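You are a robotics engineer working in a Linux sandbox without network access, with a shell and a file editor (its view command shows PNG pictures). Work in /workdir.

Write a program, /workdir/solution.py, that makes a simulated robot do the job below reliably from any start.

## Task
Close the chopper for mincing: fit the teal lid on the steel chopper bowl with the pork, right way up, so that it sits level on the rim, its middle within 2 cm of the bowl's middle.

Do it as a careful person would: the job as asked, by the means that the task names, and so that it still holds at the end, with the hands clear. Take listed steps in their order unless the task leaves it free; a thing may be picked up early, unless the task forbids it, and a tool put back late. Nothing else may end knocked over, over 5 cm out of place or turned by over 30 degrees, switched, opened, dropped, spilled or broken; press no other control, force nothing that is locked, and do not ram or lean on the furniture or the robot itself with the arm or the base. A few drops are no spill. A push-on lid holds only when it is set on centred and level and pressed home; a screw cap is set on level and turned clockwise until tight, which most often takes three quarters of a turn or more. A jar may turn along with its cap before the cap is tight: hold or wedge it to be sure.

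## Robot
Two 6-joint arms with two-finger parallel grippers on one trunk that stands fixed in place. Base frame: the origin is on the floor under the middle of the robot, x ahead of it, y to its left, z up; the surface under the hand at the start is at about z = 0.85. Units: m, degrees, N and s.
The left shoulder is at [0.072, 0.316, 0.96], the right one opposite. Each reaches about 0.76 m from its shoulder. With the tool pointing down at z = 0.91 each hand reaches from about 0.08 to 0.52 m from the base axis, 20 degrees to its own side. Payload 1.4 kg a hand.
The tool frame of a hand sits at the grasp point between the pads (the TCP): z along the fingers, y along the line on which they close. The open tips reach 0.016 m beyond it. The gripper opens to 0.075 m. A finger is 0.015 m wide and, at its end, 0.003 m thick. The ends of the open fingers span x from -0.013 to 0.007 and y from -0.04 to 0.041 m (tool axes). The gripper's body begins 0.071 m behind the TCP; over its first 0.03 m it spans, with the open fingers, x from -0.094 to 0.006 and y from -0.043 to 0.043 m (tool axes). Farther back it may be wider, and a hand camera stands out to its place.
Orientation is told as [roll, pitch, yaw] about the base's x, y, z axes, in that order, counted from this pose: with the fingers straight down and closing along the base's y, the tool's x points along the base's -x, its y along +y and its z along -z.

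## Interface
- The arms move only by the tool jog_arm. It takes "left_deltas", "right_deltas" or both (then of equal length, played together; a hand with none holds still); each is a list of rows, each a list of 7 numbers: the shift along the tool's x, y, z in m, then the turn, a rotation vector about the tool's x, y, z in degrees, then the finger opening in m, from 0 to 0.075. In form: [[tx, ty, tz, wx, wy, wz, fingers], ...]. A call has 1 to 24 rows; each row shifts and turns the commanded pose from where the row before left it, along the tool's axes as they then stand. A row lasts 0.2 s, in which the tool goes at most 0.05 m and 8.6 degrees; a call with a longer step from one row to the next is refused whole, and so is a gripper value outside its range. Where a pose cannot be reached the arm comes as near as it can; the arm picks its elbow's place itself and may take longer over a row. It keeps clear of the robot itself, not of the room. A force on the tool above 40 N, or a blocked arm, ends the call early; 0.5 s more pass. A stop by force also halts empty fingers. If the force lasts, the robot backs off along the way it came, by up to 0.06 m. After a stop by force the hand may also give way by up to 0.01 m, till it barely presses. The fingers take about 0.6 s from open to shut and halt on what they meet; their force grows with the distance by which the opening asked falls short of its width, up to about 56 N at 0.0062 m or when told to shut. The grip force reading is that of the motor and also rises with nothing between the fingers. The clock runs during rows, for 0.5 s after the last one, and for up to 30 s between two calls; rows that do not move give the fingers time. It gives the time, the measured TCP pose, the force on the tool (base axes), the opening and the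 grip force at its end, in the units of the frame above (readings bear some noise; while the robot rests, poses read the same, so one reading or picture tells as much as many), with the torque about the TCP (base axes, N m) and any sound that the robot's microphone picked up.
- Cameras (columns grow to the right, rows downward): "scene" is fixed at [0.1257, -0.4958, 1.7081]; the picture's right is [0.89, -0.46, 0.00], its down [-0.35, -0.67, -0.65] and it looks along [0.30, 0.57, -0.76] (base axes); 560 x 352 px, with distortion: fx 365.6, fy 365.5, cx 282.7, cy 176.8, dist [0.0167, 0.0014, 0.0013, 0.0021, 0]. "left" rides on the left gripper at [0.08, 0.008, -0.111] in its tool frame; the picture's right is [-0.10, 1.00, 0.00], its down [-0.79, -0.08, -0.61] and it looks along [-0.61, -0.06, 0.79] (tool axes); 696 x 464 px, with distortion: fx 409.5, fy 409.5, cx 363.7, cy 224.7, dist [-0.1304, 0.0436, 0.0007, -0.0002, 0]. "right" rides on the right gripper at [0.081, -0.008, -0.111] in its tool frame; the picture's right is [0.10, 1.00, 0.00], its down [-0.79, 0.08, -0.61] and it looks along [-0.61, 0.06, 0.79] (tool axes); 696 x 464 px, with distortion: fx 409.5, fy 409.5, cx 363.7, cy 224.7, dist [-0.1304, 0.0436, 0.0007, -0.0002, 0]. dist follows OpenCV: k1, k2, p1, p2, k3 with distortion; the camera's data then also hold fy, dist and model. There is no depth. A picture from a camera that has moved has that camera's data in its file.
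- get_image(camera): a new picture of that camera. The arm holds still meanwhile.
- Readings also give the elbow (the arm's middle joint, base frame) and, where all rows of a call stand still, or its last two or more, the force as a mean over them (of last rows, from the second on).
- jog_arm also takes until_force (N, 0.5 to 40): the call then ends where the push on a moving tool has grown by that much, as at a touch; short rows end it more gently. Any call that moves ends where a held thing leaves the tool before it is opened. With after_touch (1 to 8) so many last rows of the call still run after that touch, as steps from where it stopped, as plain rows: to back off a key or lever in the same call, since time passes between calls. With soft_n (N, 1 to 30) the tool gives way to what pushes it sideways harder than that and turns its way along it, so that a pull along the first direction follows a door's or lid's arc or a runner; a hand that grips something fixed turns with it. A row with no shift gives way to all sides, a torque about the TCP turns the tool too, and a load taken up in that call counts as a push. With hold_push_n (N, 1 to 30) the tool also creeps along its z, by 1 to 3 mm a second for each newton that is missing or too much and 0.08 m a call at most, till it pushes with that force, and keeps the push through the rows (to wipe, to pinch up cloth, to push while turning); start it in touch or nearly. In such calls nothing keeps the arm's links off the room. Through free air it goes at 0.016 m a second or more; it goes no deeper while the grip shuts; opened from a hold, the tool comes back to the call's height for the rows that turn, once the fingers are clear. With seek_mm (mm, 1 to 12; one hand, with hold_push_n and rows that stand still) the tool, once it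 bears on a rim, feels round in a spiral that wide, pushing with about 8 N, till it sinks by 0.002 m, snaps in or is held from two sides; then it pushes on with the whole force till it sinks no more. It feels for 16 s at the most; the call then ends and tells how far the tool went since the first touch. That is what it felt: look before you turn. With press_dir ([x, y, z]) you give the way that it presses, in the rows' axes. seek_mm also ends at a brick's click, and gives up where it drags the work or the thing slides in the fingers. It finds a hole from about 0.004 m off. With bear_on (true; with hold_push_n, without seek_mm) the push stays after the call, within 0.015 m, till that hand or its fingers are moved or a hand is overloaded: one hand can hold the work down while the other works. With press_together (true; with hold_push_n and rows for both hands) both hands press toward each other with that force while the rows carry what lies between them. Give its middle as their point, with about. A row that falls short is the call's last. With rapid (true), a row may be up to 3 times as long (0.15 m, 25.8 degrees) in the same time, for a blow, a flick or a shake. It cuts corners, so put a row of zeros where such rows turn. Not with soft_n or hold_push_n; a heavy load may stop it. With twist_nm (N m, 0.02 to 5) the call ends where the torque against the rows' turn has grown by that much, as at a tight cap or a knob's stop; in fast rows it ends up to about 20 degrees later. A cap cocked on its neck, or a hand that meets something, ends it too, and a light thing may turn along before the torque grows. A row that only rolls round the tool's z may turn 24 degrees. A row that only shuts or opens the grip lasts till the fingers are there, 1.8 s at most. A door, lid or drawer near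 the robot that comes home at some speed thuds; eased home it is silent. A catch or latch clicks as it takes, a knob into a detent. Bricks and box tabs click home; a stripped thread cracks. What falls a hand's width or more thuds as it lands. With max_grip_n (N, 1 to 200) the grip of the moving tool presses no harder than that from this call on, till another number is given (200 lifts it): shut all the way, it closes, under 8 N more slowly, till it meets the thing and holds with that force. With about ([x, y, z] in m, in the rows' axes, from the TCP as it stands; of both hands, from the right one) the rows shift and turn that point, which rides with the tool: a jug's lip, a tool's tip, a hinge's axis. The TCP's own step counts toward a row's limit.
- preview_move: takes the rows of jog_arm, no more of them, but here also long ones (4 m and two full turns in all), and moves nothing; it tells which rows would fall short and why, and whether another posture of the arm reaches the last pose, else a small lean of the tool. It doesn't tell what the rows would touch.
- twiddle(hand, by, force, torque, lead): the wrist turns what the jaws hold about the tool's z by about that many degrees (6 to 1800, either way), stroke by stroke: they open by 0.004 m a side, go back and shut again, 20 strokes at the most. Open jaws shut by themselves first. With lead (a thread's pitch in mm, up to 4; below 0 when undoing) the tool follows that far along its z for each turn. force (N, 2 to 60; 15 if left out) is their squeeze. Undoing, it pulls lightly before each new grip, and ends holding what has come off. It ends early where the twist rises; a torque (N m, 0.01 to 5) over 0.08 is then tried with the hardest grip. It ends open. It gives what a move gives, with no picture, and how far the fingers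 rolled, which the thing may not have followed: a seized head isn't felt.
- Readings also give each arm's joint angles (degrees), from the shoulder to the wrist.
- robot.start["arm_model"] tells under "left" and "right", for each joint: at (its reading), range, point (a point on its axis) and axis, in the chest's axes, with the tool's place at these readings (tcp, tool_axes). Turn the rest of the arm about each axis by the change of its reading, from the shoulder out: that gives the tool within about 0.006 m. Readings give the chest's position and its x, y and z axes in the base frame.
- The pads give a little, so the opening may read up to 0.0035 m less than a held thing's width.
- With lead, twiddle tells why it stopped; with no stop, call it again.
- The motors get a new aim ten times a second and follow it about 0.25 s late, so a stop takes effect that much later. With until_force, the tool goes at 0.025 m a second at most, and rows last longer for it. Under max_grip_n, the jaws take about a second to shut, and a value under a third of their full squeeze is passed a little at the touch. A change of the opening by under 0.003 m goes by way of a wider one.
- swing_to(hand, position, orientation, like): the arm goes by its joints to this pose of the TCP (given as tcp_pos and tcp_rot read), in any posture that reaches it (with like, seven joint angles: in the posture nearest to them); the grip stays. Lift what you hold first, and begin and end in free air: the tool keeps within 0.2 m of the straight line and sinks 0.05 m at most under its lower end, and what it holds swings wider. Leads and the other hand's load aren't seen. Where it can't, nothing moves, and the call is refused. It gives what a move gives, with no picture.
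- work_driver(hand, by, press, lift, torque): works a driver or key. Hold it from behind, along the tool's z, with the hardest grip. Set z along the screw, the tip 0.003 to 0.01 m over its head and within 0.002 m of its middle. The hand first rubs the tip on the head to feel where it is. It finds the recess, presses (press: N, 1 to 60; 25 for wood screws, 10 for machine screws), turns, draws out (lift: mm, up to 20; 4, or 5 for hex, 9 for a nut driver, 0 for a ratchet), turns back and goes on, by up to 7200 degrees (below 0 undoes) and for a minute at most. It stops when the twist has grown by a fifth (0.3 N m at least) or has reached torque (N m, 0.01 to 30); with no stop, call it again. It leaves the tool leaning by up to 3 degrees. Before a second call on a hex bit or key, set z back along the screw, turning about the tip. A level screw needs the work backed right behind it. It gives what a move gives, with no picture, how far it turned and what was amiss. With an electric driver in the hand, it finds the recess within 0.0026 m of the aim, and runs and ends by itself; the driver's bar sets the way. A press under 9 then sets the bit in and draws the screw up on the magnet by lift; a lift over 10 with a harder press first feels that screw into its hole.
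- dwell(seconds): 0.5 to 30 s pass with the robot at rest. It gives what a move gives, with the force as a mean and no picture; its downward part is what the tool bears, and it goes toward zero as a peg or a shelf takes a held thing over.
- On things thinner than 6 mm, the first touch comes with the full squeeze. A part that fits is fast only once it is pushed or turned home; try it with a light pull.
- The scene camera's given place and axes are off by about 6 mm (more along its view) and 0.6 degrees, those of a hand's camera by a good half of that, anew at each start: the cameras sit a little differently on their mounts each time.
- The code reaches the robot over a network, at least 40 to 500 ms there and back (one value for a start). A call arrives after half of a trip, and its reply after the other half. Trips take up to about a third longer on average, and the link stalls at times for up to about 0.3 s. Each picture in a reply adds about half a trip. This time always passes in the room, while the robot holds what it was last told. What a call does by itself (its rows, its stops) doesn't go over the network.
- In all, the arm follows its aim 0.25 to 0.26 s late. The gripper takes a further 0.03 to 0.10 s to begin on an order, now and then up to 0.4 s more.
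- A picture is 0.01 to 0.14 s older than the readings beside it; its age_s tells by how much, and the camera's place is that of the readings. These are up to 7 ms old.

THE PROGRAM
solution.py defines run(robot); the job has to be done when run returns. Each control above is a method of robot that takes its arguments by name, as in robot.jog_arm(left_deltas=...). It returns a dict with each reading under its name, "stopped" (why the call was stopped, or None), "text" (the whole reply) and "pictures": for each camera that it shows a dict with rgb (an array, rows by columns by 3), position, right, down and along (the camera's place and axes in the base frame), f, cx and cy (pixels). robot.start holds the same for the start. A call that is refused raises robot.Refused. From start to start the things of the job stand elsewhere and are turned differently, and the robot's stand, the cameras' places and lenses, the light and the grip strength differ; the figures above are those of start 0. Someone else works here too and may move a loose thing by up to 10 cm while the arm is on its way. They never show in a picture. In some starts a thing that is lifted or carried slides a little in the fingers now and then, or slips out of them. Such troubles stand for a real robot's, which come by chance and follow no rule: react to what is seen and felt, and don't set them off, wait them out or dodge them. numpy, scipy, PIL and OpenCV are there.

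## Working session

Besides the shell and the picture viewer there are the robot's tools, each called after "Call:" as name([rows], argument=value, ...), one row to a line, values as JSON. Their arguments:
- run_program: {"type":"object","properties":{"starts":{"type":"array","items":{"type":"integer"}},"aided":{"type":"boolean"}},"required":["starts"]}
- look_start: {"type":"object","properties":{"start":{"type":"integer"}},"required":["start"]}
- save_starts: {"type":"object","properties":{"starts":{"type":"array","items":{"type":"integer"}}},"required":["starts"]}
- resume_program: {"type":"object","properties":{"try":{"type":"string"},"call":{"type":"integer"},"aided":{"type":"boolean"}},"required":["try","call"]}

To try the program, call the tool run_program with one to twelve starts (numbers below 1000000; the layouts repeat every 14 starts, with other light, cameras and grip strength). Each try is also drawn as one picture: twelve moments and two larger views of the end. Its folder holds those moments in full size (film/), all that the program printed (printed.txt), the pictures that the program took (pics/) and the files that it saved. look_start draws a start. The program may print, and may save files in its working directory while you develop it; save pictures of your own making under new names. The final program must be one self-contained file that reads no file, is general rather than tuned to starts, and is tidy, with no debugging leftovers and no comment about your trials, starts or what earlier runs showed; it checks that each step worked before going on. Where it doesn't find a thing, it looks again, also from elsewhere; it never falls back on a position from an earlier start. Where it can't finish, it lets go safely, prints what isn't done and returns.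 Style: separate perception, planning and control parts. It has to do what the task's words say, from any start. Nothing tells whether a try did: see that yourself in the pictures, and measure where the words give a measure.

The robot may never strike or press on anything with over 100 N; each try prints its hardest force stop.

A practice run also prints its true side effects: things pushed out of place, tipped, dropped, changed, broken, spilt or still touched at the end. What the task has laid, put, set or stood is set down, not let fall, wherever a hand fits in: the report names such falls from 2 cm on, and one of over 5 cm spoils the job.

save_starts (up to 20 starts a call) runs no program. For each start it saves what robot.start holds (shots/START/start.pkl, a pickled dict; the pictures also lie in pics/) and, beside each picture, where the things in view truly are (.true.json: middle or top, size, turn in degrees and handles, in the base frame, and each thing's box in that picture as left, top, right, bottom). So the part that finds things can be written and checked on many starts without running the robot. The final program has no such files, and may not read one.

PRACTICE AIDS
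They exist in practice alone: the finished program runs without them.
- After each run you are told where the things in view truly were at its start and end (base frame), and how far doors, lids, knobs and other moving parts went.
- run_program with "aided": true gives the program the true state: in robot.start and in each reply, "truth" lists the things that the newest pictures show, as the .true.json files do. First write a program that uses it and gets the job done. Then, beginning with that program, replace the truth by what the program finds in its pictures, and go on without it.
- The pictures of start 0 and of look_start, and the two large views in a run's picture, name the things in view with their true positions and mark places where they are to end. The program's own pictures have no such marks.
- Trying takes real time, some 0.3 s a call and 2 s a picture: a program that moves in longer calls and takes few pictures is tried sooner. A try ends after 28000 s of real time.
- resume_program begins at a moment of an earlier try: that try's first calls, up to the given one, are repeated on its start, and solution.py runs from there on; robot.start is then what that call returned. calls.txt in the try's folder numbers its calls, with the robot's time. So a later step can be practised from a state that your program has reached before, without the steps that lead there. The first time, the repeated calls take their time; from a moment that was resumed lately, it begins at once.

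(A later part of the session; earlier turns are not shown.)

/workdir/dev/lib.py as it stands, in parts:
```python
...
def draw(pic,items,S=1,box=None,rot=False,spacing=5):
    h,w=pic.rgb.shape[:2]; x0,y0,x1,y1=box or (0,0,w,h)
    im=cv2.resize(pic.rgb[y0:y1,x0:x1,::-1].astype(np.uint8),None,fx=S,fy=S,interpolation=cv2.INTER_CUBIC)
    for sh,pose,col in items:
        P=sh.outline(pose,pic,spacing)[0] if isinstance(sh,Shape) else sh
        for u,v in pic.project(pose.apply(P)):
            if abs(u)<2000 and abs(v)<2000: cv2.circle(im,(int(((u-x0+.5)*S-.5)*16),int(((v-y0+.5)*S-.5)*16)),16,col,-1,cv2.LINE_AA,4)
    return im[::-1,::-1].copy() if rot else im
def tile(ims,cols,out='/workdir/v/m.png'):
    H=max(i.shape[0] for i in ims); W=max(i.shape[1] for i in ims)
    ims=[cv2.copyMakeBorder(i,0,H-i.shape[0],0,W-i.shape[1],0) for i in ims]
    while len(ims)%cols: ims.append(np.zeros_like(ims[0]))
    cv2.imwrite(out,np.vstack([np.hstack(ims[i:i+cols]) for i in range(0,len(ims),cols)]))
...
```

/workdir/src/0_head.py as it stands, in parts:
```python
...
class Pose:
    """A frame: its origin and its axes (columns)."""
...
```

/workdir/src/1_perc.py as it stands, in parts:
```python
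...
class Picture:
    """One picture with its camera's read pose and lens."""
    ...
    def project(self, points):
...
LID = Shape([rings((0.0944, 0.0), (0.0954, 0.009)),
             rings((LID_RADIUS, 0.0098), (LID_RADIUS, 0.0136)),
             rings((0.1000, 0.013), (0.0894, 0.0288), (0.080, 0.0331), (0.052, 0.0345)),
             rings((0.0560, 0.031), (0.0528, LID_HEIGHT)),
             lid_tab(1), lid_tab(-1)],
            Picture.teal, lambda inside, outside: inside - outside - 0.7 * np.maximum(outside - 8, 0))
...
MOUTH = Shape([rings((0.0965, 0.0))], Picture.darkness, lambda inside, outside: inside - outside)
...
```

```bash
cd /workdir; ls; wc -l src/* dev/*; cat src/0_head.py src/1_perc.py
```

```text
dev
pics
runs
shots
solution.py
src
start0
v
    101 src/0_head.py
    257 src/1_perc.py
     48 src/2_kin.py
    109 src/3_plan.py
     90 src/4_arm.py
    128 src/5_job.py
     29 dev/arm0.py
     32 dev/base.py
  93261 dev/cal.pkl
     38 dev/explore1.py
     36 dev/explore2.py
     29 dev/explore3.py
     54 dev/explore4.py
     58 dev/fit0.py
     25 dev/geo.py
     34 dev/harness.py
     22 dev/lib.py
     13 dev/mont.py
      1 dev/out.sh
      8 dev/snapm.py
     14 dev/t1.py
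     23 dev/t2.py
     30 dev/t3.py
      9 dev/t4.py
     14 dev/t5.py
     27 dev/t6.py
  94490 total
"""Close the chopper: fit the teal lid on the steel bowl.

The left hand pinches the wall of the lid's collar and carries the lid over the
bowl. The right hand's camera sees lid and bowl in one picture; their measured
offset steers the lid's hole over the spindle and its flange onto the rim.
"""
from dataclasses import dataclass
from itertools import product

import cv2
import numpy as np
from scipy.optimize import least_squares
from scipy.spatial.transform import Rotation


# ============================================================================
# Geometry (metres and degrees, base frame)
# ============================================================================

UP = np.array([0.0, 0.0, 1.0])
TOOL_DOWN = np.diag([-1.0, 1.0, -1.0])

COUNTER_Z = 0.85
RIM_HEIGHT = 0.130      # bowl: its rim above the counter
SPINDLE_RISE = 0.028    # bowl: the spindle's tip above the rim
SKIRT_DEPTH = 0.009     # lid: the flange's underside above the skirt's lower edge
DOME_HEIGHT = 0.033     # lid: the dome at the collar's foot
LID_HEIGHT = 0.042
COLLAR_RADIUS = 0.050   # lid: the middle of the collar's wall
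LID_RADIUS = 0.109


def turn(vector):
    """Rotation matrix of a rotation vector."""
    return cv2.Rodrigues(np.radians(np.asarray(vector, float)))[0]


def turn_vector(matrix):
    return Rotation.from_matrix(matrix).as_rotvec(degrees=True)


def turn_onto(a, b):
    """The shortest rotation that takes direction a to direction b."""
    axis = np.cross(a, b)
    size = np.linalg.norm(axis)
    return turn(axis / max(size, 1e-12) * np.degrees(np.arctan2(size, np.dot(a, b))))


def heading(degrees):
    return np.array([np.cos(np.radians(degrees)), np.sin(np.radians(degrees)), 0.0])


def bearing(vector):
    return np.degrees(np.arctan2(vector[1], vector[0]))


@dataclass
class Pose:
    """A frame: its origin and its axes (columns)."""
    pos: np.ndarray
    rot: np.ndarray

    def __matmul__(self, other):
        return Pose(self.pos + self.rot @ other.pos, self.rot @ other.rot)

    def inverse(self):
        return Pose(-self.rot.T @ self.pos, self.rot.T)

    def apply(self, points):
        return points @ self.rot.T + self.pos

    def shifted(self, shift):
        return Pose(self.pos + shift, self.rot)

    def toward(self, other, part):
        swing = turn_vector(other.rot @ self.rot.T)
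        return Pose(self.pos + part * (other.pos - self.pos), turn(part * swing) @ self.rot)

    def gap(self, other):
        """Distance and angle to another pose."""
        return (np.linalg.norm(other.pos - self.pos),
                np.linalg.norm(turn_vector(other.rot @ self.rot.T)))

    @property
    def axis(self):
        return self.rot[:, 2]

    @property
    def tilt(self):
        return np.degrees(np.arccos(np.clip(self.rot[2, 2], -1, 1)))


def upright(position, yaw=0.0):
    return Pose(np.array(position, float), turn([0, 0, yaw]))


def tool_axes(yaw, lean):
    """Axes of a tool that points down, leant forward by `lean` toward `yaw`."""
    return turn([0, 0, yaw]) @ turn([0, -lean, 0]) @ TOOL_DOWN


# ============================================================================
# Perception
# ============================================================================

class Picture:
    """One picture with its camera's read pose and lens."""

    def __init__(self, data):
        self.rgb = np.asarray(data["rgb"], np.float32)
        axes = np.array([data["right"], data["down"], data["along"]], float).T
        self.pose = Pose(np.array(data["position"], float), Rotation.from_matrix(axes).as_matrix())
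        self.focal = np.array([data["f"], data.get("fy", data["f"])], float)
        self.centre = np.array([data["cx"], data["cy"]], float)
        self.dist = np.array(data.get("dist", np.zeros(5)), float)

    def sights(self, points):
        """Undistorted picture coordinates at unit depth."""
        local = (points - self.pose.pos) @ self.pose.rot
        return local[..., :2] / np.maximum(local[..., 2:], 0.005)

    def project(self, points):
        x, y = np.moveaxis(np.clip(self.sights(points), -2, 2), -1, 0)
        k1, k2, p1, p2, k3 = self.dist
        r2 = x * x + y * y
        gain = 1 + r2 * (k1 + r2 * (k2 + r2 * k3))
        bent = np.stack([x * gain + 2 * p1 * x * y + p2 * (r2 + 2 * x * x),
                         y * gain + 2 * p2 * x * y + p1 * (r2 + 2 * y * y)], -1)
        return bent * self.focal + self.centre

    def ray(self, pixel):
        matrix = np.diag([*self.focal, 1.0])
        matrix[:2, 2] = self.centre
        sight = cv2.undistortPoints(np.reshape(pixel, (1, 1, 2)).astype(float), matrix, self.dist).ravel()
        ray = self.pose.rot @ np.r_[sight, 1.0]
        return ray / np.linalg.norm(ray)

    def contains(self, pixels, border=3):
        size = np.array(self.rgb.shape[1::-1])
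        return np.all((pixels >= border) & (pixels <= size - 1 - border), axis=-1)

    def teal(self):
        """How teal each pixel is: about 0 on greys, 30 to 90 on the lid."""
        red, green, blue = np.moveaxis(self.rgb, -1, 0)
        return (green + blue) / 2 - red - 0.5 * np.abs(green - blue)

    def darkness(self):
        return -60 * np.log(self.rgb.mean(axis=2) + 40)


def sample(image, pixels):
    x, y = np.moveaxis(pixels.astype(np.float32), -1, 0)
    return cv2.remap(image, x, y, cv2.INTER_LINEAR, borderMode=cv2.BORDER_REPLICATE)


def rings(*profile):
    """Points on circles about the z axis, given as (radius, height)."""
    angles = np.linspace(0, 2 * np.pi, 96, endpoint=False)
    return np.vstack([np.c_[r * np.cos(angles), r * np.sin(angles), np.full(96, z)] for r, z in profile])


@dataclass
class Shape:
    """A thing as a union of convex parts, and how its outline shows in a picture."""
    parts: list
    channel: object     # picture -> image that is higher inside the outline
    contrast: object    # values inside and outside -> strength of the edge

    def outline(self, pose, picture, spacing):
        """Points of the thing on its outline, and the outward normals in the picture."""
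        hulls = []
        for part in self.parts:
            flat = picture.sights(pose.apply(part)) * picture.focal
            order = cv2.convexHull(flat.astype(np.float32), returnPoints=False)[:, 0]
            corners = flat[order]
            sides = np.roll(corners, -1, 0) - corners
            lengths = np.maximum(np.linalg.norm(sides, axis=1), 1e-9)
            hulls.append((part[order], corners, lengths, sides[:, ::-1] * [1, -1] / lengths[:, None]))
        points, normals = [], []
        for hull in hulls:
            solid, corners, lengths, outward = hull
            ends = np.r_[0, np.cumsum(lengths)]
            stations = np.arange(0, ends[-1], spacing)
            side = np.searchsorted(ends, stations, "right") - 1
            part = ((stations - ends[side]) / lengths[side])[:, None]
            spots = solid[side] * (1 - part) + np.roll(solid, -1, 0)[side] * part
            flat = picture.sights(pose.apply(spots)) * picture.focal
            free = np.linalg.norm(flat / picture.focal, axis=1) < 1.5
            for other in hulls:
                if other is not hull:
                    free &= (flat @ other[3].T - np.sum(other[1] * other[3], 1)).max(1) > 0.2
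            points.append(spots[free])
            normals.append(outward[side][free])
        return np.vstack(points), np.vstack(normals)


def lid_tab(side):
    edge = [(0.1085, -22.3), (0.1235, -11.3), (0.1235, -5.6), (0.1235, 0),
            (0.1235, 5.6), (0.1235, 11.3), (0.1085, 22.3)]
    return np.array([side * r * heading(a) + z * UP for r, a in edge for z in (0.0095, 0.0132)])


# The lid's frame is at the middle of its skirt's lower edge, x along the tabs.
LID = Shape([rings((0.0944, 0.0), (0.0954, 0.009)),
             rings((LID_RADIUS, 0.0098), (LID_RADIUS, 0.0136)),
             rings((0.1000, 0.013), (0.0894, 0.0288), (0.080, 0.0331), (0.052, 0.0345)),
             rings((0.0560, 0.031), (0.0528, LID_HEIGHT)),
             lid_tab(1), lid_tab(-1)],
            Picture.teal, lambda inside, outside: inside - outside - 0.7 * np.maximum(outside - 8, 0))
# The bowl's frame is at the middle of its rim.
MOUTH = Shape([rings((0.0965, 0.0))], Picture.darkness, lambda inside, outside: inside - outside)
WALL = Shape([rings((0.098, -0.008), (0.090, -0.10), (0.086, -0.118), (0.075, -RIM_HEIGHT))],
             Picture.darkness, lambda inside, outside: np.abs(inside - outside))


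def find_edges(shape, image, pixels, normals, reach):
    """The best edge along each normal: its offset in pixels and a weight from 0 to 1."""
    steps = np.arange(-reach - 1.5, reach + 1.75, 0.5)
    line = pixels[:, None] + steps[:, None] * normals[:, None]
    along = (normals[:, ::-1] * [1, -1])[:, None]
    profile = sum(sample(image, line + side * along) for side in (-1, 0, 1)) / 3
    strength = shape.contrast(profile[:, :-6], profile[:, 6:])
    best = (strength * (1 - 0.3 * (steps[3:-3] / reach) ** 2)).argmax(1)
    rows = np.arange(len(best))
    window = profile[rows[:, None], best[:, None] + np.arange(7)]
    height = window[:, :1] - window[:, 6:]
    inside = np.clip((window[:, 1:6] - window[:, 6:]) / np.where(np.abs(height) < 1e-3, 1e-3, height), 0, 1)
    offsets = steps[best + 3] + (inside.sum(1) - 2.5) * 0.5
    return offsets, np.clip((strength[rows, best] - 5) / 20, 0, 1)


@dataclass
class Sighting:
    """A fitted pose, the share of the outline in view, and the share of that which fits."""
    pose: Pose
    in_view: float
    match: float

    @property
    def score(self):
        return self.match * self.in_view


def fit(shape, picture, guess, shift_spread, turn_spread, reaches=(8, 6, 4, 3, 2, 2)):
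    """Draws a shape's outline onto the edges in a picture, from a guess with these spreads."""
    image = shape.channel(picture)
    trust = np.diag(1 / np.r_[np.broadcast_to(shift_spread, 3), np.broadcast_to(turn_spread, 3)] ** 2)
    nudges = np.diag([1e-4] * 3 + [0.02] * 3)
    change = np.zeros(6)

    def posed(change):
        return Pose(guess.pos + change[:3], turn(change[3:]) @ guess.rot)

    for reach in reaches:
        points, normals = shape.outline(posed(change), picture, 4.0)
        pixels = picture.project(posed(change).apply(points))
        seen = picture.contains(pixels)
        if seen.sum() < 12:
            return Sighting(guess, 0.0, 0.0)
        points, normals, pixels = points[seen], normals[seen], pixels[seen]
        offsets, weights = find_edges(shape, image, pixels, normals, reach)
        slopes = np.array([np.sum((picture.project(posed(change + nudge).apply(points)) - pixels) * normals, 1)
                           / nudge.sum() for nudge in nudges]).T
        step = np.zeros(6)
        for scale in np.geomspace(reach, max(reach / 6, 0.4), 8):
            misses = offsets - slopes @ step
            robust = weights / (1 + (misses / scale) ** 2) ** 2
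            step = np.linalg.solve(slopes.T * robust @ slopes + trust, slopes.T * robust @ offsets - trust @ change)
        change += step
    fitting = (np.abs(offsets - slopes @ step) < 1.0) & (weights > 0.2)
    return Sighting(posed(change), seen.mean(), fitting.mean())


def search(shape, picture, guesses, reach, shift_spread, turn_spread, keep=4):
    """Slides each guess's outline over the picture by up to `reach` pixels and fits the best few."""
    smooth = cv2.GaussianBlur(shape.channel(picture), (0, 0), 1.0)
    height, width = smooth.shape
    grid = np.stack(np.meshgrid(np.arange(width), np.arange(height)), -1)
    slack = np.ones((2 * int(reach / 25 + 1) + 1,) * 2, np.uint8)
    half = reach // 2
    maps = []
    for angle in np.arange(16) * 22.5:
        across = 1.5 * heading(angle)[:2]
        strength = np.clip(shape.contrast(sample(smooth, grid - across), sample(smooth, grid + across)), 0, 25)
        maps.append(np.pad(cv2.dilate(strength, slack)[::2, ::2], 2 * half))
    ranked = []
    for guess in guesses:
        points, normals = shape.outline(guess, picture, picture.focal[0] * 0.012
                                        / np.linalg.norm(guess.pos - picture.pose.pos))
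        pixels = picture.project(guess.apply(points))
        near = picture.contains(pixels, -2 * half + 2)
        if near.sum() < 12:
            continue
        kinds = np.round(bearing(normals.T) / 22.5).astype(int) % 16
        cells = np.round(pixels / 2).astype(int) + half
        votes = sum(maps[kind][y:y + 2 * half + 1, x:x + 2 * half + 1]
                    for kind, (x, y) in zip(kinds[near], cells[near]))
        row, column = np.unravel_index(votes.argmax(), votes.shape)
        ranked.append((votes.max() / len(points), guess, 2.0 * (np.array([column, row]) - half)))
    sightings = [Sighting(upright(np.zeros(3)), 0.0, 0.0)]
    for _, guess, shift in sorted(ranked, key=lambda entry: -entry[0])[:keep]:
        eye, pixel = picture.pose.pos, picture.project(guess.pos)
        swing = turn_onto(picture.ray(pixel), picture.ray(pixel + shift))
        moved = Pose(eye + swing @ (guess.pos - eye), swing @ guess.rot)
        sightings.append(fit(shape, picture, moved, shift_spread, turn_spread))
    return sorted(sightings, key=lambda sighting: -sighting.score)


def find_lid(picture, around=None):
    """The lid lying flat on the counter: anywhere in the scene picture, or near a place in a hand's."""
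    if around is None:
        guesses = [upright([x, y, COUNTER_Z], yaw) for x in np.arange(0.3, 0.95, 0.08)
                   for y in np.arange(-0.3, 0.75, 0.08) for yaw in (0, 45, 90, 135)]
        return search(LID, picture, guesses, 20, [0.03, 0.03, 0.004], [1, 1, 30])[0]
    guesses = [Pose(around.pos + [x, y, 0], turn([roll, pitch, 0]) @ turn([0, 0, yaw]) @ around.rot)
               for x, y in product((-0.08, -0.04, 0, 0.04, 0.08), (-0.07, 0, 0.07))
               for roll, pitch in ((0, 0), (4, 0), (-4, 0), (0, 4), (0, -4)) for yaw in (0, 45, 90, 135)]
    return search(LID, picture, guesses, 70, 0.03, [6, 6, 30])[0]


def follow_lid(picture, guess, shift_spread, turn_spread):
    """The lid where it is expected, give or take the spreads."""
    pixels = 3 * shift_spread * picture.focal[0] / np.linalg.norm(guess.pos - picture.pose.pos)
    guesses = [Pose(guess.pos + shift, turn(swing) @ guess.rot)
               for shift in shift_spread * np.array([np.zeros(3), *np.eye(3), *-np.eye(3)])
               for swing in turn_spread * np.array([np.zeros(3), *np.eye(3)[:2], *-np.eye(3)[:2]])]
    sightings = search(LID, picture, guesses, int(np.clip(pixels, 10, 70)), shift_spread, turn_spread, keep=3)
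    sightings.append(fit(LID, picture, guess, shift_spread, turn_spread, (14, 10, 8, 6, 4, 3, 2, 2)))
    return max(sightings, key=lambda sighting: sighting.match * sighting.in_view ** 0.5)


def find_bowl(picture, around=None):
    """The open bowl: anywhere in the scene picture, or near a place in a hand's."""
    rim = COUNTER_Z + RIM_HEIGHT
    if around is None:
        guesses = [upright([x, y, rim]) for x in np.arange(0.3, 0.95, 0.06) for y in np.arange(-0.35, 0.6, 0.06)]
        sightings = search(MOUTH, picture, guesses, 16, [0.03, 0.03, 0.004], 1, keep=8)
    else:
        guesses = [Pose(np.array([around[0] + x, around[1] + y, rim]), turn([roll, pitch, 0]))
                   for x, y in product(np.linspace(-0.09, 0.09, 7), repeat=2)
                   for roll, pitch in product((-4, 0, 4), repeat=2)]
        sightings = search(MOUTH, picture, guesses, 70, 0.05, 10, keep=6)
    inside = rings(*[(radius, 0.0) for radius in (0.03, 0.05, 0.07)])
    for sighting in sightings:
        if np.median(sample(picture.teal(), picture.project(sighting.pose.apply(inside))[None])) < 8:
            return sighting
    return sightings[-1]


def wall_print(picture, bowl):
    """The changes of brightness across the outline of the bowl's wall, to tell later if it has moved."""
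    points, normals = WALL.outline(bowl, picture, 3.0)
    pixels = picture.project(bowl.apply(points))
    kept = (points[:, 2] < -0.02) & picture.contains(pixels, 8)
    line = pixels[kept, None] + np.arange(-6, 7)[:, None] * normals[kept, None]
    return np.tanh(np.diff(sample(cv2.GaussianBlur(picture.darkness(), (0, 0), 1.2), line), axis=1) / 3).ravel()
```

```bash
cd /workdir; cat src/2_kin.py src/3_plan.py src/4_arm.py src/5_job.py; cat dev/harness.py dev/lib.py
```

```text
# ============================================================================
# Planning
# ============================================================================

class Kinematics:
    """One arm's six moving joints, from the robot's own arm model."""
    JOINTS = [0, 1, 3, 4, 5, 6]
    LIMIT_MARGIN = np.array([3.0, 3.0, 18.0, 2.5, 3.0, 3.0])

    def __init__(self, start, side):
        model = start["arm_model"][side]
        chest = np.array(start["chest position"])
        self.home = np.array(model["at"])[self.JOINTS]
        limits = np.array(model["range"])[self.JOINTS]
        self.low, self.high = limits[:, 0] + self.LIMIT_MARGIN, limits[:, 1] - 2.5
        self.points = np.array(model["point"])[self.JOINTS] + chest
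        axes = np.array(model["axis"])[self.JOINTS]
        self.axes = axes / np.linalg.norm(axes, axis=1, keepdims=True)
        self.tool = Pose(np.array(model["tcp"]) + chest,
                         Rotation.from_matrix(np.array(model["tool_axes"]).T).as_matrix())
        self.shoulder = self.points[0]

    def _chain(self, joints):
        frame, axes, points = upright(np.zeros(3)), [], []
        for axis, point, angle in zip(self.axes, self.points, joints - self.home):
            axes.append(frame.rot @ axis)
            points.append(frame.apply(point))
            rot = turn(axis * angle)
            frame = frame @ Pose(point - rot @ point, rot)
        return frame @ self.tool, np.array(axes), np.array(points)

    def forward(self, joints):
        return self._chain(joints)[0]

    def solve(self, pose, seed=None):
        """Joint angles for a tool pose, or None where it is out of reach."""
        joints = np.array(self.home if seed is None else seed)
        for _ in range(40):
            tool, axes, points = self._chain(joints)
            error = np.r_[pose.pos - tool.pos, 0.3 * cv2.Rodrigues(pose.rot @ tool.rot.T)[0].ravel()]
            if np.linalg.norm(error) < 2e-5:
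                return joints
            jacobian = np.c_[np.cross(axes, tool.pos - points), 0.3 * axes].T
            step = np.degrees(jacobian.T @ np.linalg.solve(jacobian @ jacobian.T + 2e-5 * np.eye(6), error))
            joints = np.clip(joints + step * min(1.0, 20 / np.abs(step).max()), self.low, self.high)
        return None


FINGERTIP = np.array([0.007, 0.0, 0.016])   # in the tool's frame: the corner that is lowest when it leans
LEAN, MOST_LEAN = 54.0, 63.0                # of the tool on the lid; beyond, its camera meets the counter
CARRY_GAP = SKIRT_DEPTH + SPINDLE_RISE + 0.020


def levelled(seen, tool):
    """Where a level thing truly stands, given its pose as seen from a hand that leans off its reading."""
    wrist = tool.pos - 0.15 * tool.axis
    return wrist + turn_onto(seen.axis, UP) @ (seen.pos - wrist)


def view_pose(kin, mount, target, views):
    """The first tool pose in reach that has the camera see the target as a view asks.

    A view is the line of sight's yaw and descent, its length, and its place in the picture.
    """
    for yaw, descent, distance, sight in views:
        line = heading(yaw) * np.cos(np.radians(descent)) - UP * np.sin(np.radians(descent))
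        own = mount.rot @ np.r_[sight, 1.0] / np.linalg.norm(np.r_[sight, 1.0])
        axes = tool_axes(*least_squares(lambda angles: tool_axes(*angles) @ own - line, [yaw, 30.0]).x)
        pose = Pose(target - distance * line - axes @ mount.pos, axes)
        if kin.solve(pose) is not None:
            return pose
    raise Trouble(f"no view of {np.round(target, 2)} is in reach")


def lid_view(kin, mount, lid):
    yaw = bearing(lid - kin.shoulder)
    return view_pose(kin, mount, lid, [(yaw, descent, distance, (0.0, -0.19))
                                       for descent in (33, 27, 21) for distance in (0.37, 0.32, 0.43)])


def bowl_view(kin, mount, bowl):
    yaw = bearing(bowl - kin.shoulder)
    return view_pose(kin, mount, bowl, [(yaw + side, descent, 0.37, (0.33, -0.22))
                                        for descent in (32, 26, 20) for side in (18, 8, 0)])


@dataclass
class Pinch:
    """A pinch on the collar's wall, with the fingers leaning along the wall."""
    yaw: float      # the way that the fingers point, seen from above
    lean: float     # from the lid's axis

    def pose(self, lid, height=DOME_HEIGHT, back=0.0):
        """The tool pose with its fingertips this high on the lid and this far short of the pinch."""
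        left = np.cross(lid.axis, heading(self.yaw))
        left /= np.linalg.norm(left)
        ahead = np.cross(left, lid.axis)
        axes = np.c_[ahead, left, lid.axis] @ tool_axes(0, self.lean)
        tip = lid.pos + COLLAR_RADIUS * left + (0.002 - back) * ahead + height * lid.axis
        return Pose(tip - axes @ FINGERTIP, axes)


def swung(kin, lid, place):
    """The lid's pose after the arm has swung about its shoulder to bring it to a place."""
    swing = bearing(place - kin.shoulder) - bearing(lid.pos - kin.shoulder)
    return Pose(place, turn([0, 0, swing]) @ lid.rot)


def plan_pinch(kin, lid, bowl):
    """The pinch that reaches the lid and leans just enough to reach over the bowl too."""
    out = (lid.pos - kin.shoulder)[:2]
    yaw = bearing(out) + np.degrees(np.arcsin(COLLAR_RADIUS / np.linalg.norm(out)))
    beyond = bowl[:2] + 0.015 * heading(bearing(bowl - kin.shoulder))[:2]
    over = swung(kin, lid, np.r_[beyond, lid.pos[2] + RIM_HEIGHT + SPINDLE_RISE])
    for lean in np.arange(LEAN, MOST_LEAN, 1.0):
        pinch = Pinch(yaw, lean)
        hold = lid.inverse() @ pinch.pose(lid)
        if all(kin.solve(pose) is not None for pose in (pinch.pose(lid, 0.06), over @ hold)):
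            return pinch
    return Pinch(yaw, MOST_LEAN)


def within_reach(kin, tool, about, seed):
    """The tool pose, leant further about a point as far as its reach needs."""
    for extra in np.arange(0, 20, 0.5):
        swing = turn(-extra * heading(bearing(about - kin.shoulder) + 90))
        pose = Pose(about + swing @ (tool.pos - about), swing @ tool.rot)
        if kin.solve(pose, seed) is not None:
            return pose
    raise Trouble("the bowl is out of the left hand's reach")


@dataclass
class Offset:
    """How the lid stands to its seat on the bowl, in base axes."""
    aside: np.ndarray
    gap: float
    axis: np.ndarray

    @classmethod
    def between(cls, lid, bowl):
        level = turn_onto(bowl.axis, UP)
        shift = level @ (lid.pos - bowl.pos)
        return cls(shift * [1, 1, 0], shift[2] + SKIRT_DEPTH, level @ lid.axis)

    @property
    def miss(self):
        return np.linalg.norm(self.aside)

    @property
    def tilt(self):
        return np.degrees(np.arccos(np.clip(self.axis[2], -1, 1)))

    def __str__(self):
        return f"{1000 * self.miss:.1f} mm off centre, {1000 * self.gap:.1f} mm up, tilted {self.tilt:.1f} degrees"


# ============================================================================
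# Control
# ============================================================================

class Trouble(Exception):
    """A step did not work out."""


class Arm:
    """Moves one arm to poses as read, making up for the friction in its joints.

    A joint rests a little short of its command, on the side that it came from.
    `slack` follows that difference, and each move asks for it in advance.
    """
    FRICTION = np.array([0.20, 0.58, 0.38, 0.25, 0.16, 0.22])
    ROW_TURN = 6.0

    def __init__(self, robot, side):
        self.robot, self.side = robot, side
        self.kin = Kinematics(robot.start, side)
        self.slack = np.zeros(6)
        self.opening = 0.075
        self._read(robot.start)
        self.mount = self.pose.inverse() @ Picture(robot.start["pictures"][side]).pose

    def _read(self, reply):
        def reading(name):
            return np.array(reply[f"{self.side}_{name}"], float)
        axes = Rotation.from_euler("xyz", reading("tcp_rot"), degrees=True).as_matrix() @ TOOL_DOWN
        self.pose = Pose(reading("tcp_pos"), axes)
        self.width = float(reading("grip_width"))
        self.force = reading("ft_force")
        coarse = reading("joint angles")[Kinematics.JOINTS]
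        fine = self.kin.solve(self.pose, coarse)
        self.joints = coarse if fine is None else fine

    def _play(self, path, rest=1, **options):
        """Runs the rows that lead along a list of poses; tells whether all of them ran."""
        rows = []
        for here, there in zip(path, path[1:]):
            step = here.inverse() @ there
            rows.append([*step.pos.tolist(), *turn_vector(step.rot).tolist(), self.opening])
        rows += [[0.0] * 6 + [self.opening]] * rest
        for first in range(0, len(rows), 24):
            reply = self.robot.jog_arm(**{f"{self.side}_deltas": rows[first:first + 24]}, **options)
            self._read(reply)
            if reply["stopped"] or f"{self.side} hand out of reach" in reply["text"]:
                return False
        return True

    def _path(self, first, last, stride):
        """Poses between two postures: a straight line if in reach, else by the joints."""
        start, end = self.kin.forward(first), self.kin.forward(last)
        distance, angle = start.gap(end)
        count = int(np.ceil(max(distance / stride, angle / self.ROW_TURN, 1)))
        line, joints = [start.toward(end, k / count) for k in range(count + 1)], first
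        for pose in line[1:-1]:
            joints = self.kin.solve(pose, joints)
            if joints is None:
                return [self.kin.forward(q) for q in np.linspace(first, last, 2 * count + 1)]
        return line

    def move(self, pose, stride=0.03, **options):
        """One move toward a pose; tells whether it ran to its end."""
        goal = self.kin.solve(pose, self.joints)
        if goal is None:
            raise Trouble(f"the {self.side} hand cannot reach {np.round(pose.pos, 3)}")
        way = goal - self.joints
        command = goal + np.where(np.abs(way) > 0.06, np.sign(way) * self.FRICTION, self.slack)
        done = self._play(self._path(self.joints + self.slack, command, stride), **options)
        self.slack = np.clip(command - self.joints, -self.FRICTION, self.FRICTION) * done
        return done

    def go(self, pose, stride=0.03, within=0.006, tries=3):
        """Moves through free air till the tool is read within a distance of the pose."""
        for _ in range(tries):
            if not self.move(pose, stride):
                raise Trouble(f"the {self.side} arm was stopped on its way")
            distance, angle = self.pose.gap(pose)
            if distance < within and angle < 400 * within:
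                return

    def set_fingers(self, opening):
        self.opening = opening
        self._play([], rest=3)

    def look(self):
        return Picture(self.robot.get_image(camera=self.side)["pictures"][self.side])


class Job:
    def __init__(self, robot):
        self.robot = robot
        self.left, self.right = Arm(robot, "left"), Arm(robot, "right")

    def scene(self):
        return Picture(self.robot.get_image(camera="scene")["pictures"]["scene"])

    def watch_bowl(self):
        arm = self.right
        for _ in range(5):
            if self.aim is None or np.linalg.norm(self.aim - self.watched) > 0.012:
                self.aim = self.watched
                arm.go(bowl_view(arm.kin, arm.mount, self.aim))
                arm.set_fingers(0.0)
            picture = arm.look()
            seen = find_bowl(picture, self.watched)
            DBG('bowl', picture, seen)
            self.watched = seen.pose.pos
            if np.linalg.norm(self.aim - self.watched) <= 0.012:
                self.bowl_seen = seen.pose
                self.bowl = levelled(seen.pose, arm.pose)
                self.wall = wall_print(picture, seen.pose)
                print('bowl at', self.bowl)
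                return
        raise Trouble("no bowl")

    def pick(self, lid):
        arm = self.left
        arm.opening = 0.0
        for _ in range(3):
            arm.go(lid_view(arm.kin, arm.mount, lid.pos))
            picture = arm.look()
            seen = find_lid(picture, lid)
            DBG('far', picture, seen)
            moved = np.linalg.norm(seen.pose.pos - lid.pos)
            lid = seen.pose
            if moved < 0.05 and seen.score > 0.6:
                break
        pinch = plan_pinch(arm.kin, lid, self.bowl)
        print(pinch)
        arm.opening = 0.024
        arm.go(pinch.pose(lid, 0.075, 0.085))
        for height, back, shift, swing in ((0.060, 0.075, 0.010, 2.0), (0.050, 0.0, 0.004, 1.0)):
            arm.go(pinch.pose(lid, height, back), 0.015, 0.002)
            picture = arm.look()
            seen = follow_lid(picture, lid, shift, swing)
            DBG('near', picture, seen)
            lid = seen.pose
        arm.go(pinch.pose(lid, 0.046), 0.005, 0.0015)
        for height in (0.040, 0.036, 0.033, 0.030, 0.027, 0.024):
            goal = pinch.pose(lid, height)
            arm.move(goal, 0.004)
            print('down', height, np.round((arm.pose.pos - goal.pos) * 1000, 1), arm.force)
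            if (arm.pose.pos - goal.pos) @ lid.axis > 0.0015:
                break
        picture = arm.look()
        seen = follow_lid(picture, lid, 0.003, 1.0)
        DBG('down', picture, seen, arm)
        self.picked = lid = seen.pose
        self.hold = arm.pose.inverse() @ lid
        arm.set_fingers(0.0)
        arm.go(arm.pose.shifted(0.025 * UP), 0.008)
        self.check_hold()

    def check_hold(self):
        arm = self.left
        picture = arm.look()
        seen = follow_lid(picture, arm.pose @ self.hold, 0.003, 2.0)
        DBG('hold', picture, seen, arm)
        if arm.width < 0.001:
            raise Trouble('lost')
        self.hold = arm.pose.inverse() @ seen.pose

    def bring(self, lid, stride=0.02, within=0.006):
        arm = self.left
        arm.go(within_reach(arm.kin, lid @ self.hold.inverse(), lid.pos, arm.joints), stride, within)

    def carry(self):
        arm = self.left
        high = self.picked.pos[2] + RIM_HEIGHT - SKIRT_DEPTH + CARRY_GAP
        self.bring(Pose(np.r_[self.picked.pos[:2], high], self.picked.rot))
        self.check_hold()
        self.watch_bowl()
        self.bring(swung(arm.kin, self.picked, np.r_[self.bowl[:2], high]))
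        self.check_hold()

    def measure(self, guess, shift, swing):
        picture = self.right.look()
        seen = follow_lid(picture, guess, shift, swing)
        offset = Offset.between(seen.pose, self.bowl_seen)
        DBG('seat', picture, seen, offset, self.bowl_seen)
        print('wall', np.corrcoef(self.wall, wall_print(picture, self.bowl_seen))[0, 1].round(2))
        return seen.pose, offset

    def seat(self):
        arm = self.left
        to_view = turn_onto(UP, self.bowl_seen.axis)
        yaw = bearing((arm.pose @ self.hold).rot[:, 0])
        guess = Pose(self.bowl_seen.pos + to_view @ UP * (CARRY_GAP - SKIRT_DEPTH), to_view @ turn([0, 0, yaw]))
        lid, offset = self.measure(guess, 0.02, 4)
        for gap in (0.040, 0.026, 0.026, 0.014, 0.006, 0.0):
            held = arm.pose @ self.hold
            shift = (gap - offset.gap) * UP - offset.aside
            before = held
            self.bring(Pose(held.pos + shift, turn_onto(offset.axis, UP) @ held.rot), 0.005, 0.0015 if gap > 0.01 else 0.1)
            held = arm.pose @ self.hold
            guess = Pose(lid.pos + to_view @ (held.pos - before.pos), to_view @ held.rot @ before.rot.T @ to_view.T @ lid.rot)
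            lid, offset = self.measure(guess, 0.005, 2)
        arm.set_fingers(0.02)
        arm.go(within_reach(arm.kin, arm.pose.shifted(0.04 * UP), arm.pose.pos + 0.04 * UP, arm.joints), 0.008)
        arm.go(Pose(np.array([0.33, 0.33, 1.08]), tool_axes(0, 40)))
        self.measure(lid, 0.005, 2)

    def work(self):
        scene = Picture(self.robot.start["pictures"]["scene"])
        lid, bowl = find_lid(scene), find_bowl(scene)
        for arm in (self.left, self.right):
            arm.go(arm.pose.shifted(0.10 * UP))
        self.aim, self.watched = None, bowl.pose.pos
        self.watch_bowl()
        self.pick(lid.pose)
        self.carry()
        self.seat()


def run(robot):
    Job(robot).work()


import pickle as _pk, traceback as _tb
_LOG=[]; _T={}
np.set_printoptions(precision=2,suppress=True,linewidth=200)
class _Spy:
    def __init__(s,r): s.r=r; s.start=r.start; s.note(r.start); s.n=0
    def note(s,L):
        for t in L.get('truth') or []: _T[t['name']]=t
    def __getattr__(s,k):
        def f(**kw):
            L=getattr(s.r,k)(**kw); s.note(L); s.n+=1
            if k=='get_image': _LOG.append(dict(cam=kw['camera'],pic=L['pictures'][kw['camera']],call=s.n,truth={t['name']:t for t in L.get('truth') or [] if 'chopper' in t['name']}))
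            extra=[l for l in L['text'].split('\n') if 'reach' in l or 'sound' in l or 'hear' in l]
            if L.get('stopped') or extra: print('   !!',s.n,L.get('time'),L.get('stopped'),extra)
            return L
        return f
def DBG(tag,picture,seen,*more):
    e=_LOG[-1] if _LOG else {'call':0}; e['tag']=tag; e['fit']=(seen.pose.pos,seen.pose.rot,seen.in_view,seen.match)
    txt=f"[{len(_LOG)-1}/{e['call']}] {tag} v{seen.in_view:.2f} m{seen.match:.2f}"
    t=_T.get('teal chopper lid'); b=_T.get('chopper bowl rim')
    if tag=='seat':
        o=more[0]; e['bowl']=(more[1].pos,more[1].rot); txt+=f" off {np.r_[o.aside[:2],o.gap]*1000} tilt {np.degrees(o.axis[:2])}"
        if t: txt+=f" TRUE {(np.array(t['centre'])-b['top']-[0,0,0.012])*1000} {t['tilt']}"
    else:
        txt+=f" {seen.pose.pos*1000} {np.degrees(seen.pose.axis[:2])}"
        if more: txt+=f" tip {seen.pose.inverse().apply(more[0].pose.apply(FINGERTIP))*1000} w{more[0].width}"; e['tool']=(more[0].pose.pos,more[0].pose.rot)
        if t: txt+=f" TRUE {b['top'] if 'bowl' in tag else (t['centre'],t['tilt'])}"
    print(txt)
_run=run
def run(robot):
    try: _run(_Spy(robot))
    except Exception: print(_tb.format_exc()[-700:])
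    _pk.dump(_LOG,open('log.pkl','wb'))
import sys,pickle,json,glob,time
src=''.join(open(f).read() for f in sorted(glob.glob('/workdir/src/[0-9]_*.py')))
exec(compile(src,'src','exec'))
np.set_printoptions(precision=2,suppress=True,linewidth=220)
def loadpic(path):
    p=json.load(open(path+'.json')); p['rgb']=cv2.imread(path+'.png')[...,::-1].copy(); return Picture(p)
def draw(pic,items,S=1,box=None,rot=False,spacing=5):
    h,w=pic.rgb.shape[:2]; x0,y0,x1,y1=box or (0,0,w,h)
    im=cv2.resize(pic.rgb[y0:y1,x0:x1,::-1].astype(np.uint8),None,fx=S,fy=S,interpolation=cv2.INTER_CUBIC)
    for sh,pose,col in items:
        P=sh.outline(pose,pic,spacing)[0] if isinstance(sh,Shape) else sh
        for u,v in pic.project(pose.apply(P)):
            if abs(u)<2000 and abs(v)<2000: cv2.circle(im,(int(((u-x0+.5)*S-.5)*16),int(((v-y0+.5)*S-.5)*16)),16,col,-1,cv2.LINE_AA,4)
    return im[::-1,::-1].copy() if rot else im
def tile(ims,cols,out='/workdir/v/m.png'):
    H=max(i.shape[0] for i in ims); W=max(i.shape[1] for i in ims)
    ims=[cv2.copyMakeBorder(i,0,H-i.shape[0],0,W-i.shape[1],0) for i in ims]
    while len(ims)%cols: ims.append(np.zeros_like(ims[0]))
    cv2.imwrite(out,np.vstack([np.hstack(ims[i:i+cols]) for i in range(0,len(ims),cols)]))
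def shot(s):
    d=pickle.load(open(f'/workdir/shots/{s}/start.pkl','rb')); T={t['name']:t for t in json.load(open(f'/workdir/shots/{s}/pics/000_scene.true.json'))['things']}
    return d,T
```

```bash
cd /workdir; ls runs runs/006*; cat runs/006*/printed.txt; cat dev/t6.py; nproc; free -g
```

```text
runs:
002_start0
003_start0
004_start0
004_start5
005_start1
006_start5

runs/006_start5:
calls.txt
film
film.png
log.pkl
pics
printed.txt
solution.py
[0/6] bowl v1.00 m0.97 [577.07 -22.33 969.09] [-1.    4.08] TRUE [0.581, -0.019, 0.98]
[1/9] bowl v1.00 m0.99 [574.28 -20.66 968.81] [-0.66  3.9 ] TRUE [0.581, -0.019, 0.98]
bowl at [ 0.57 -0.    0.98]
[2/11] far v1.00 m0.93 [622.14 287.88 851.36] [ 0.7  -0.16] TRUE ([0.625, 0.291, 0.871], 0)
Pinch(yaw=np.float64(3.8672750362514092), lean=np.float64(54.0))
[3/16] near v0.72 m0.92 [620.28 288.42 851.02] [ 0.78 -0.41] TRUE ([0.625, 0.291, 0.871], 0)
[4/18] near v0.47 m0.91 [620.14 288.5  851.56] [ 0.4  -0.68] TRUE ([0.625, 0.291, 0.871], 0)
down 0.04 [-0.8 -0.1 -3. ] [0.  0.5 2.2]
down 0.036 [-0.7 -0.5 -2.6] [-0.8  0.   1.5]
down 0.033 [-0.5 -0.7 -3.7] [-4.5  0.2  1.9]
down 0.03 [ 0.6  0.8 -0.5] [ 3.4  0.5 -0.3]
down 0.027 [ 0.7 -0.7 -0.5] [0.3 0.  1.8]
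down 0.024 [0.7 0.5 1.8] [-4.4  0.   2. ]
[5/27] down v0.50 m0.76 [621.13 290.83 850.89] [ 1.12 -0.74] tip [48.33  1.63 26.51] w0.0239 TRUE ([0.625, 0.291, 0.871], 0)
[6/32] hold v0.48 m0.62 [616.53 292.33 872.97] [ 1.11 -1.44] tip [48.48 -0.81 26.68] w0.0029 TRUE ([0.617, 0.29, 0.891], 2)
[7/35] hold v0.48 m0.72 [ 616.83  288.39 1031.3 ] [ 1.06 -1.5 ] tip [51.69  1.06 26.27] w0.0029 TRUE ([0.621, 0.291, 1.05], 1)
[8/36] bowl v1.00 m0.99 [574.24 -21.29 969.12] [-0.57  3.95] TRUE [0.581, -0.019, 0.98]
bowl at [ 0.57 -0.    0.98]
[9/38] hold v0.48 m0.77 [ 572.76    0.75 1025.68] [ 0.59 -2.9 ] tip [51.49  0.94 27.04] w0.0029 TRUE ([0.578, -0.001, 1.043], 3)
[10/39] seat v1.00 m0.93 off [-0.98 22.7  49.13] tilt [-0.93 -2.84] TRUE [-3. 18. 51.] 3
wall 0.96
[11/43] seat v1.00 m0.90 off [ 1.74 -1.21 35.44] tilt [ 0.09 -0.24] TRUE [-3. -6. 38.] 1
wall 0.99
[12/46] seat v1.00 m0.92 off [-0.92 -0.85 25.8 ] tilt [0.11 0.08] TRUE [-5. -5. 28.] 1
wall 0.98
[13/50] seat v1.00 m0.90 off [-1.3   1.91 29.76] tilt [-0.32  0.17] TRUE [-6. -2. 32.] 1
wall 0.98
[14/53] seat v1.00 m0.93 off [-0.21  0.79 14.17] tilt [0.13 0.05] TRUE [-5. -3. 17.] 1
wall 0.93
[15/55] seat v1.00 m0.92 off [ 1.13 -0.84  6.36] tilt [0.   0.19] TRUE [-4. -5.  9.] 1
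wall 0.76
[16/57] seat v1.00 m0.91 off [ 2.42 -1.55  5.44] tilt [-0.64  0.55] TRUE [-3. -6.  8.] 1
wall 0.69
[17/62] seat v1.00 m0.97 off [ 2.18 -1.71  3.3 ] tilt [0.16 2.46] TRUE [-3. -5.  6.] 3
wall 0.68
from lib import *
log=pickle.load(open('../runs/005_start1/log.pkl','rb'))
def tr(r):
    for t in r['truth']:
        if t['name']=='teal chopper lid': return t
def tl(r):
    t=tr(r); return upright(np.array(t['centre'])-0.021*UP,t['yaw'])
prev=None; ims=[]
for c,r,tag,(p,R),w in log:
    if c!='left': continue
    pic=Picture(r['pictures'][c]); tool=Pose(p,R)
    if prev is None: s=search(LID,pic,[Pose(tl(r).pos,turn([a,b,0])@tl(r).rot) for a in(-4,0,4) for b in (-4,0,4)],70,.03,6)[0]
    else:
        g=prev if tag in('hover','down','shut') else tool@inhand
        s=fit(LID,pic,g,.005,2,(30,20,14,8,6,4,3,2,2))
    prev=s.pose; inhand=tool.inverse()@s.pose
    tip=s.pose.inverse().apply(tool.apply(np.array([0.007,0,0.016])))
    print(tag,(s.pose.pos-tl(r).pos)*1000,turn_vector(s.pose.rot@tl(r).rot.T),np.array([s.in_view,s.match]),'tip',tip*1000,'tool',p*1000)
    ims.append(draw(pic,[(LID,s.pose,(0,0,255)),(np.array([[x,y,0.016] for x in(0.007,0,-0.008) for y in (-w/2,w/2)]),tool,(0,255,0))],1,(0,0,696,250),True))
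tile(ims[:10],2)
pic=Picture(log[1][1]['pictures']['right']); c=np.array([.481,.031,.98])
B=search(MOUTH,pic,[Pose(c,turn([a,b,0])) for a in(-4,0,4) for b in(-4,0,4)],70,.03,6)[0].pose
for cn,r,tag,(p,R),w in log[13:]:
    if cn!='right': continue
    pic=Picture(r['pictures'][cn]); g=B@upright(-c)@tl(r)
    s=fit(LID,pic,g,.01,4,(14,10,8,6,4,3,2,2)); rel=B.inverse()@s.pose
    print(tag,rel.pos*1000,'truth',(tl(r).pos-c)*1000,'tilt',np.degrees(rel.axis[:2]),tr(r)['tilt'],np.array([s.in_view,s.match]))
2
               total        used        free      shared  buff/cache   available
Mem:               3           0           3           0           0           3
Swap:              0           0           0
```

```bash
cd /workdir/dev; cat > t7.py <<'E'
from lib import *
log=pickle.load(open(sys.argv[1]+'/log.pkl','rb'))
ims=[]
for i in map(int,sys.argv[2:]):
    e=log[i]; pic=Picture(e['pic']); P=Pose(*e['fit'][:2])
    items=[(MOUTH if e['tag']=='bowl' else LID,P,(0,0,255))]
    if 'bowl' in e: items.append((MOUTH,Pose(*e['bowl']),(0,255,0)))
    c=pic.project(P.pos); x0=int(np.clip(c[0]-200,0,296)); y0=int(np.clip(c[1]-150,0,164))
    ims.append(draw(pic,items,2,(x0,y0,x0+400,y0+300),True,12))
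tile(ims,2)
E
python3 t7.py ../runs/006_start5 8 10 14 17
```

```text
(no output)
```

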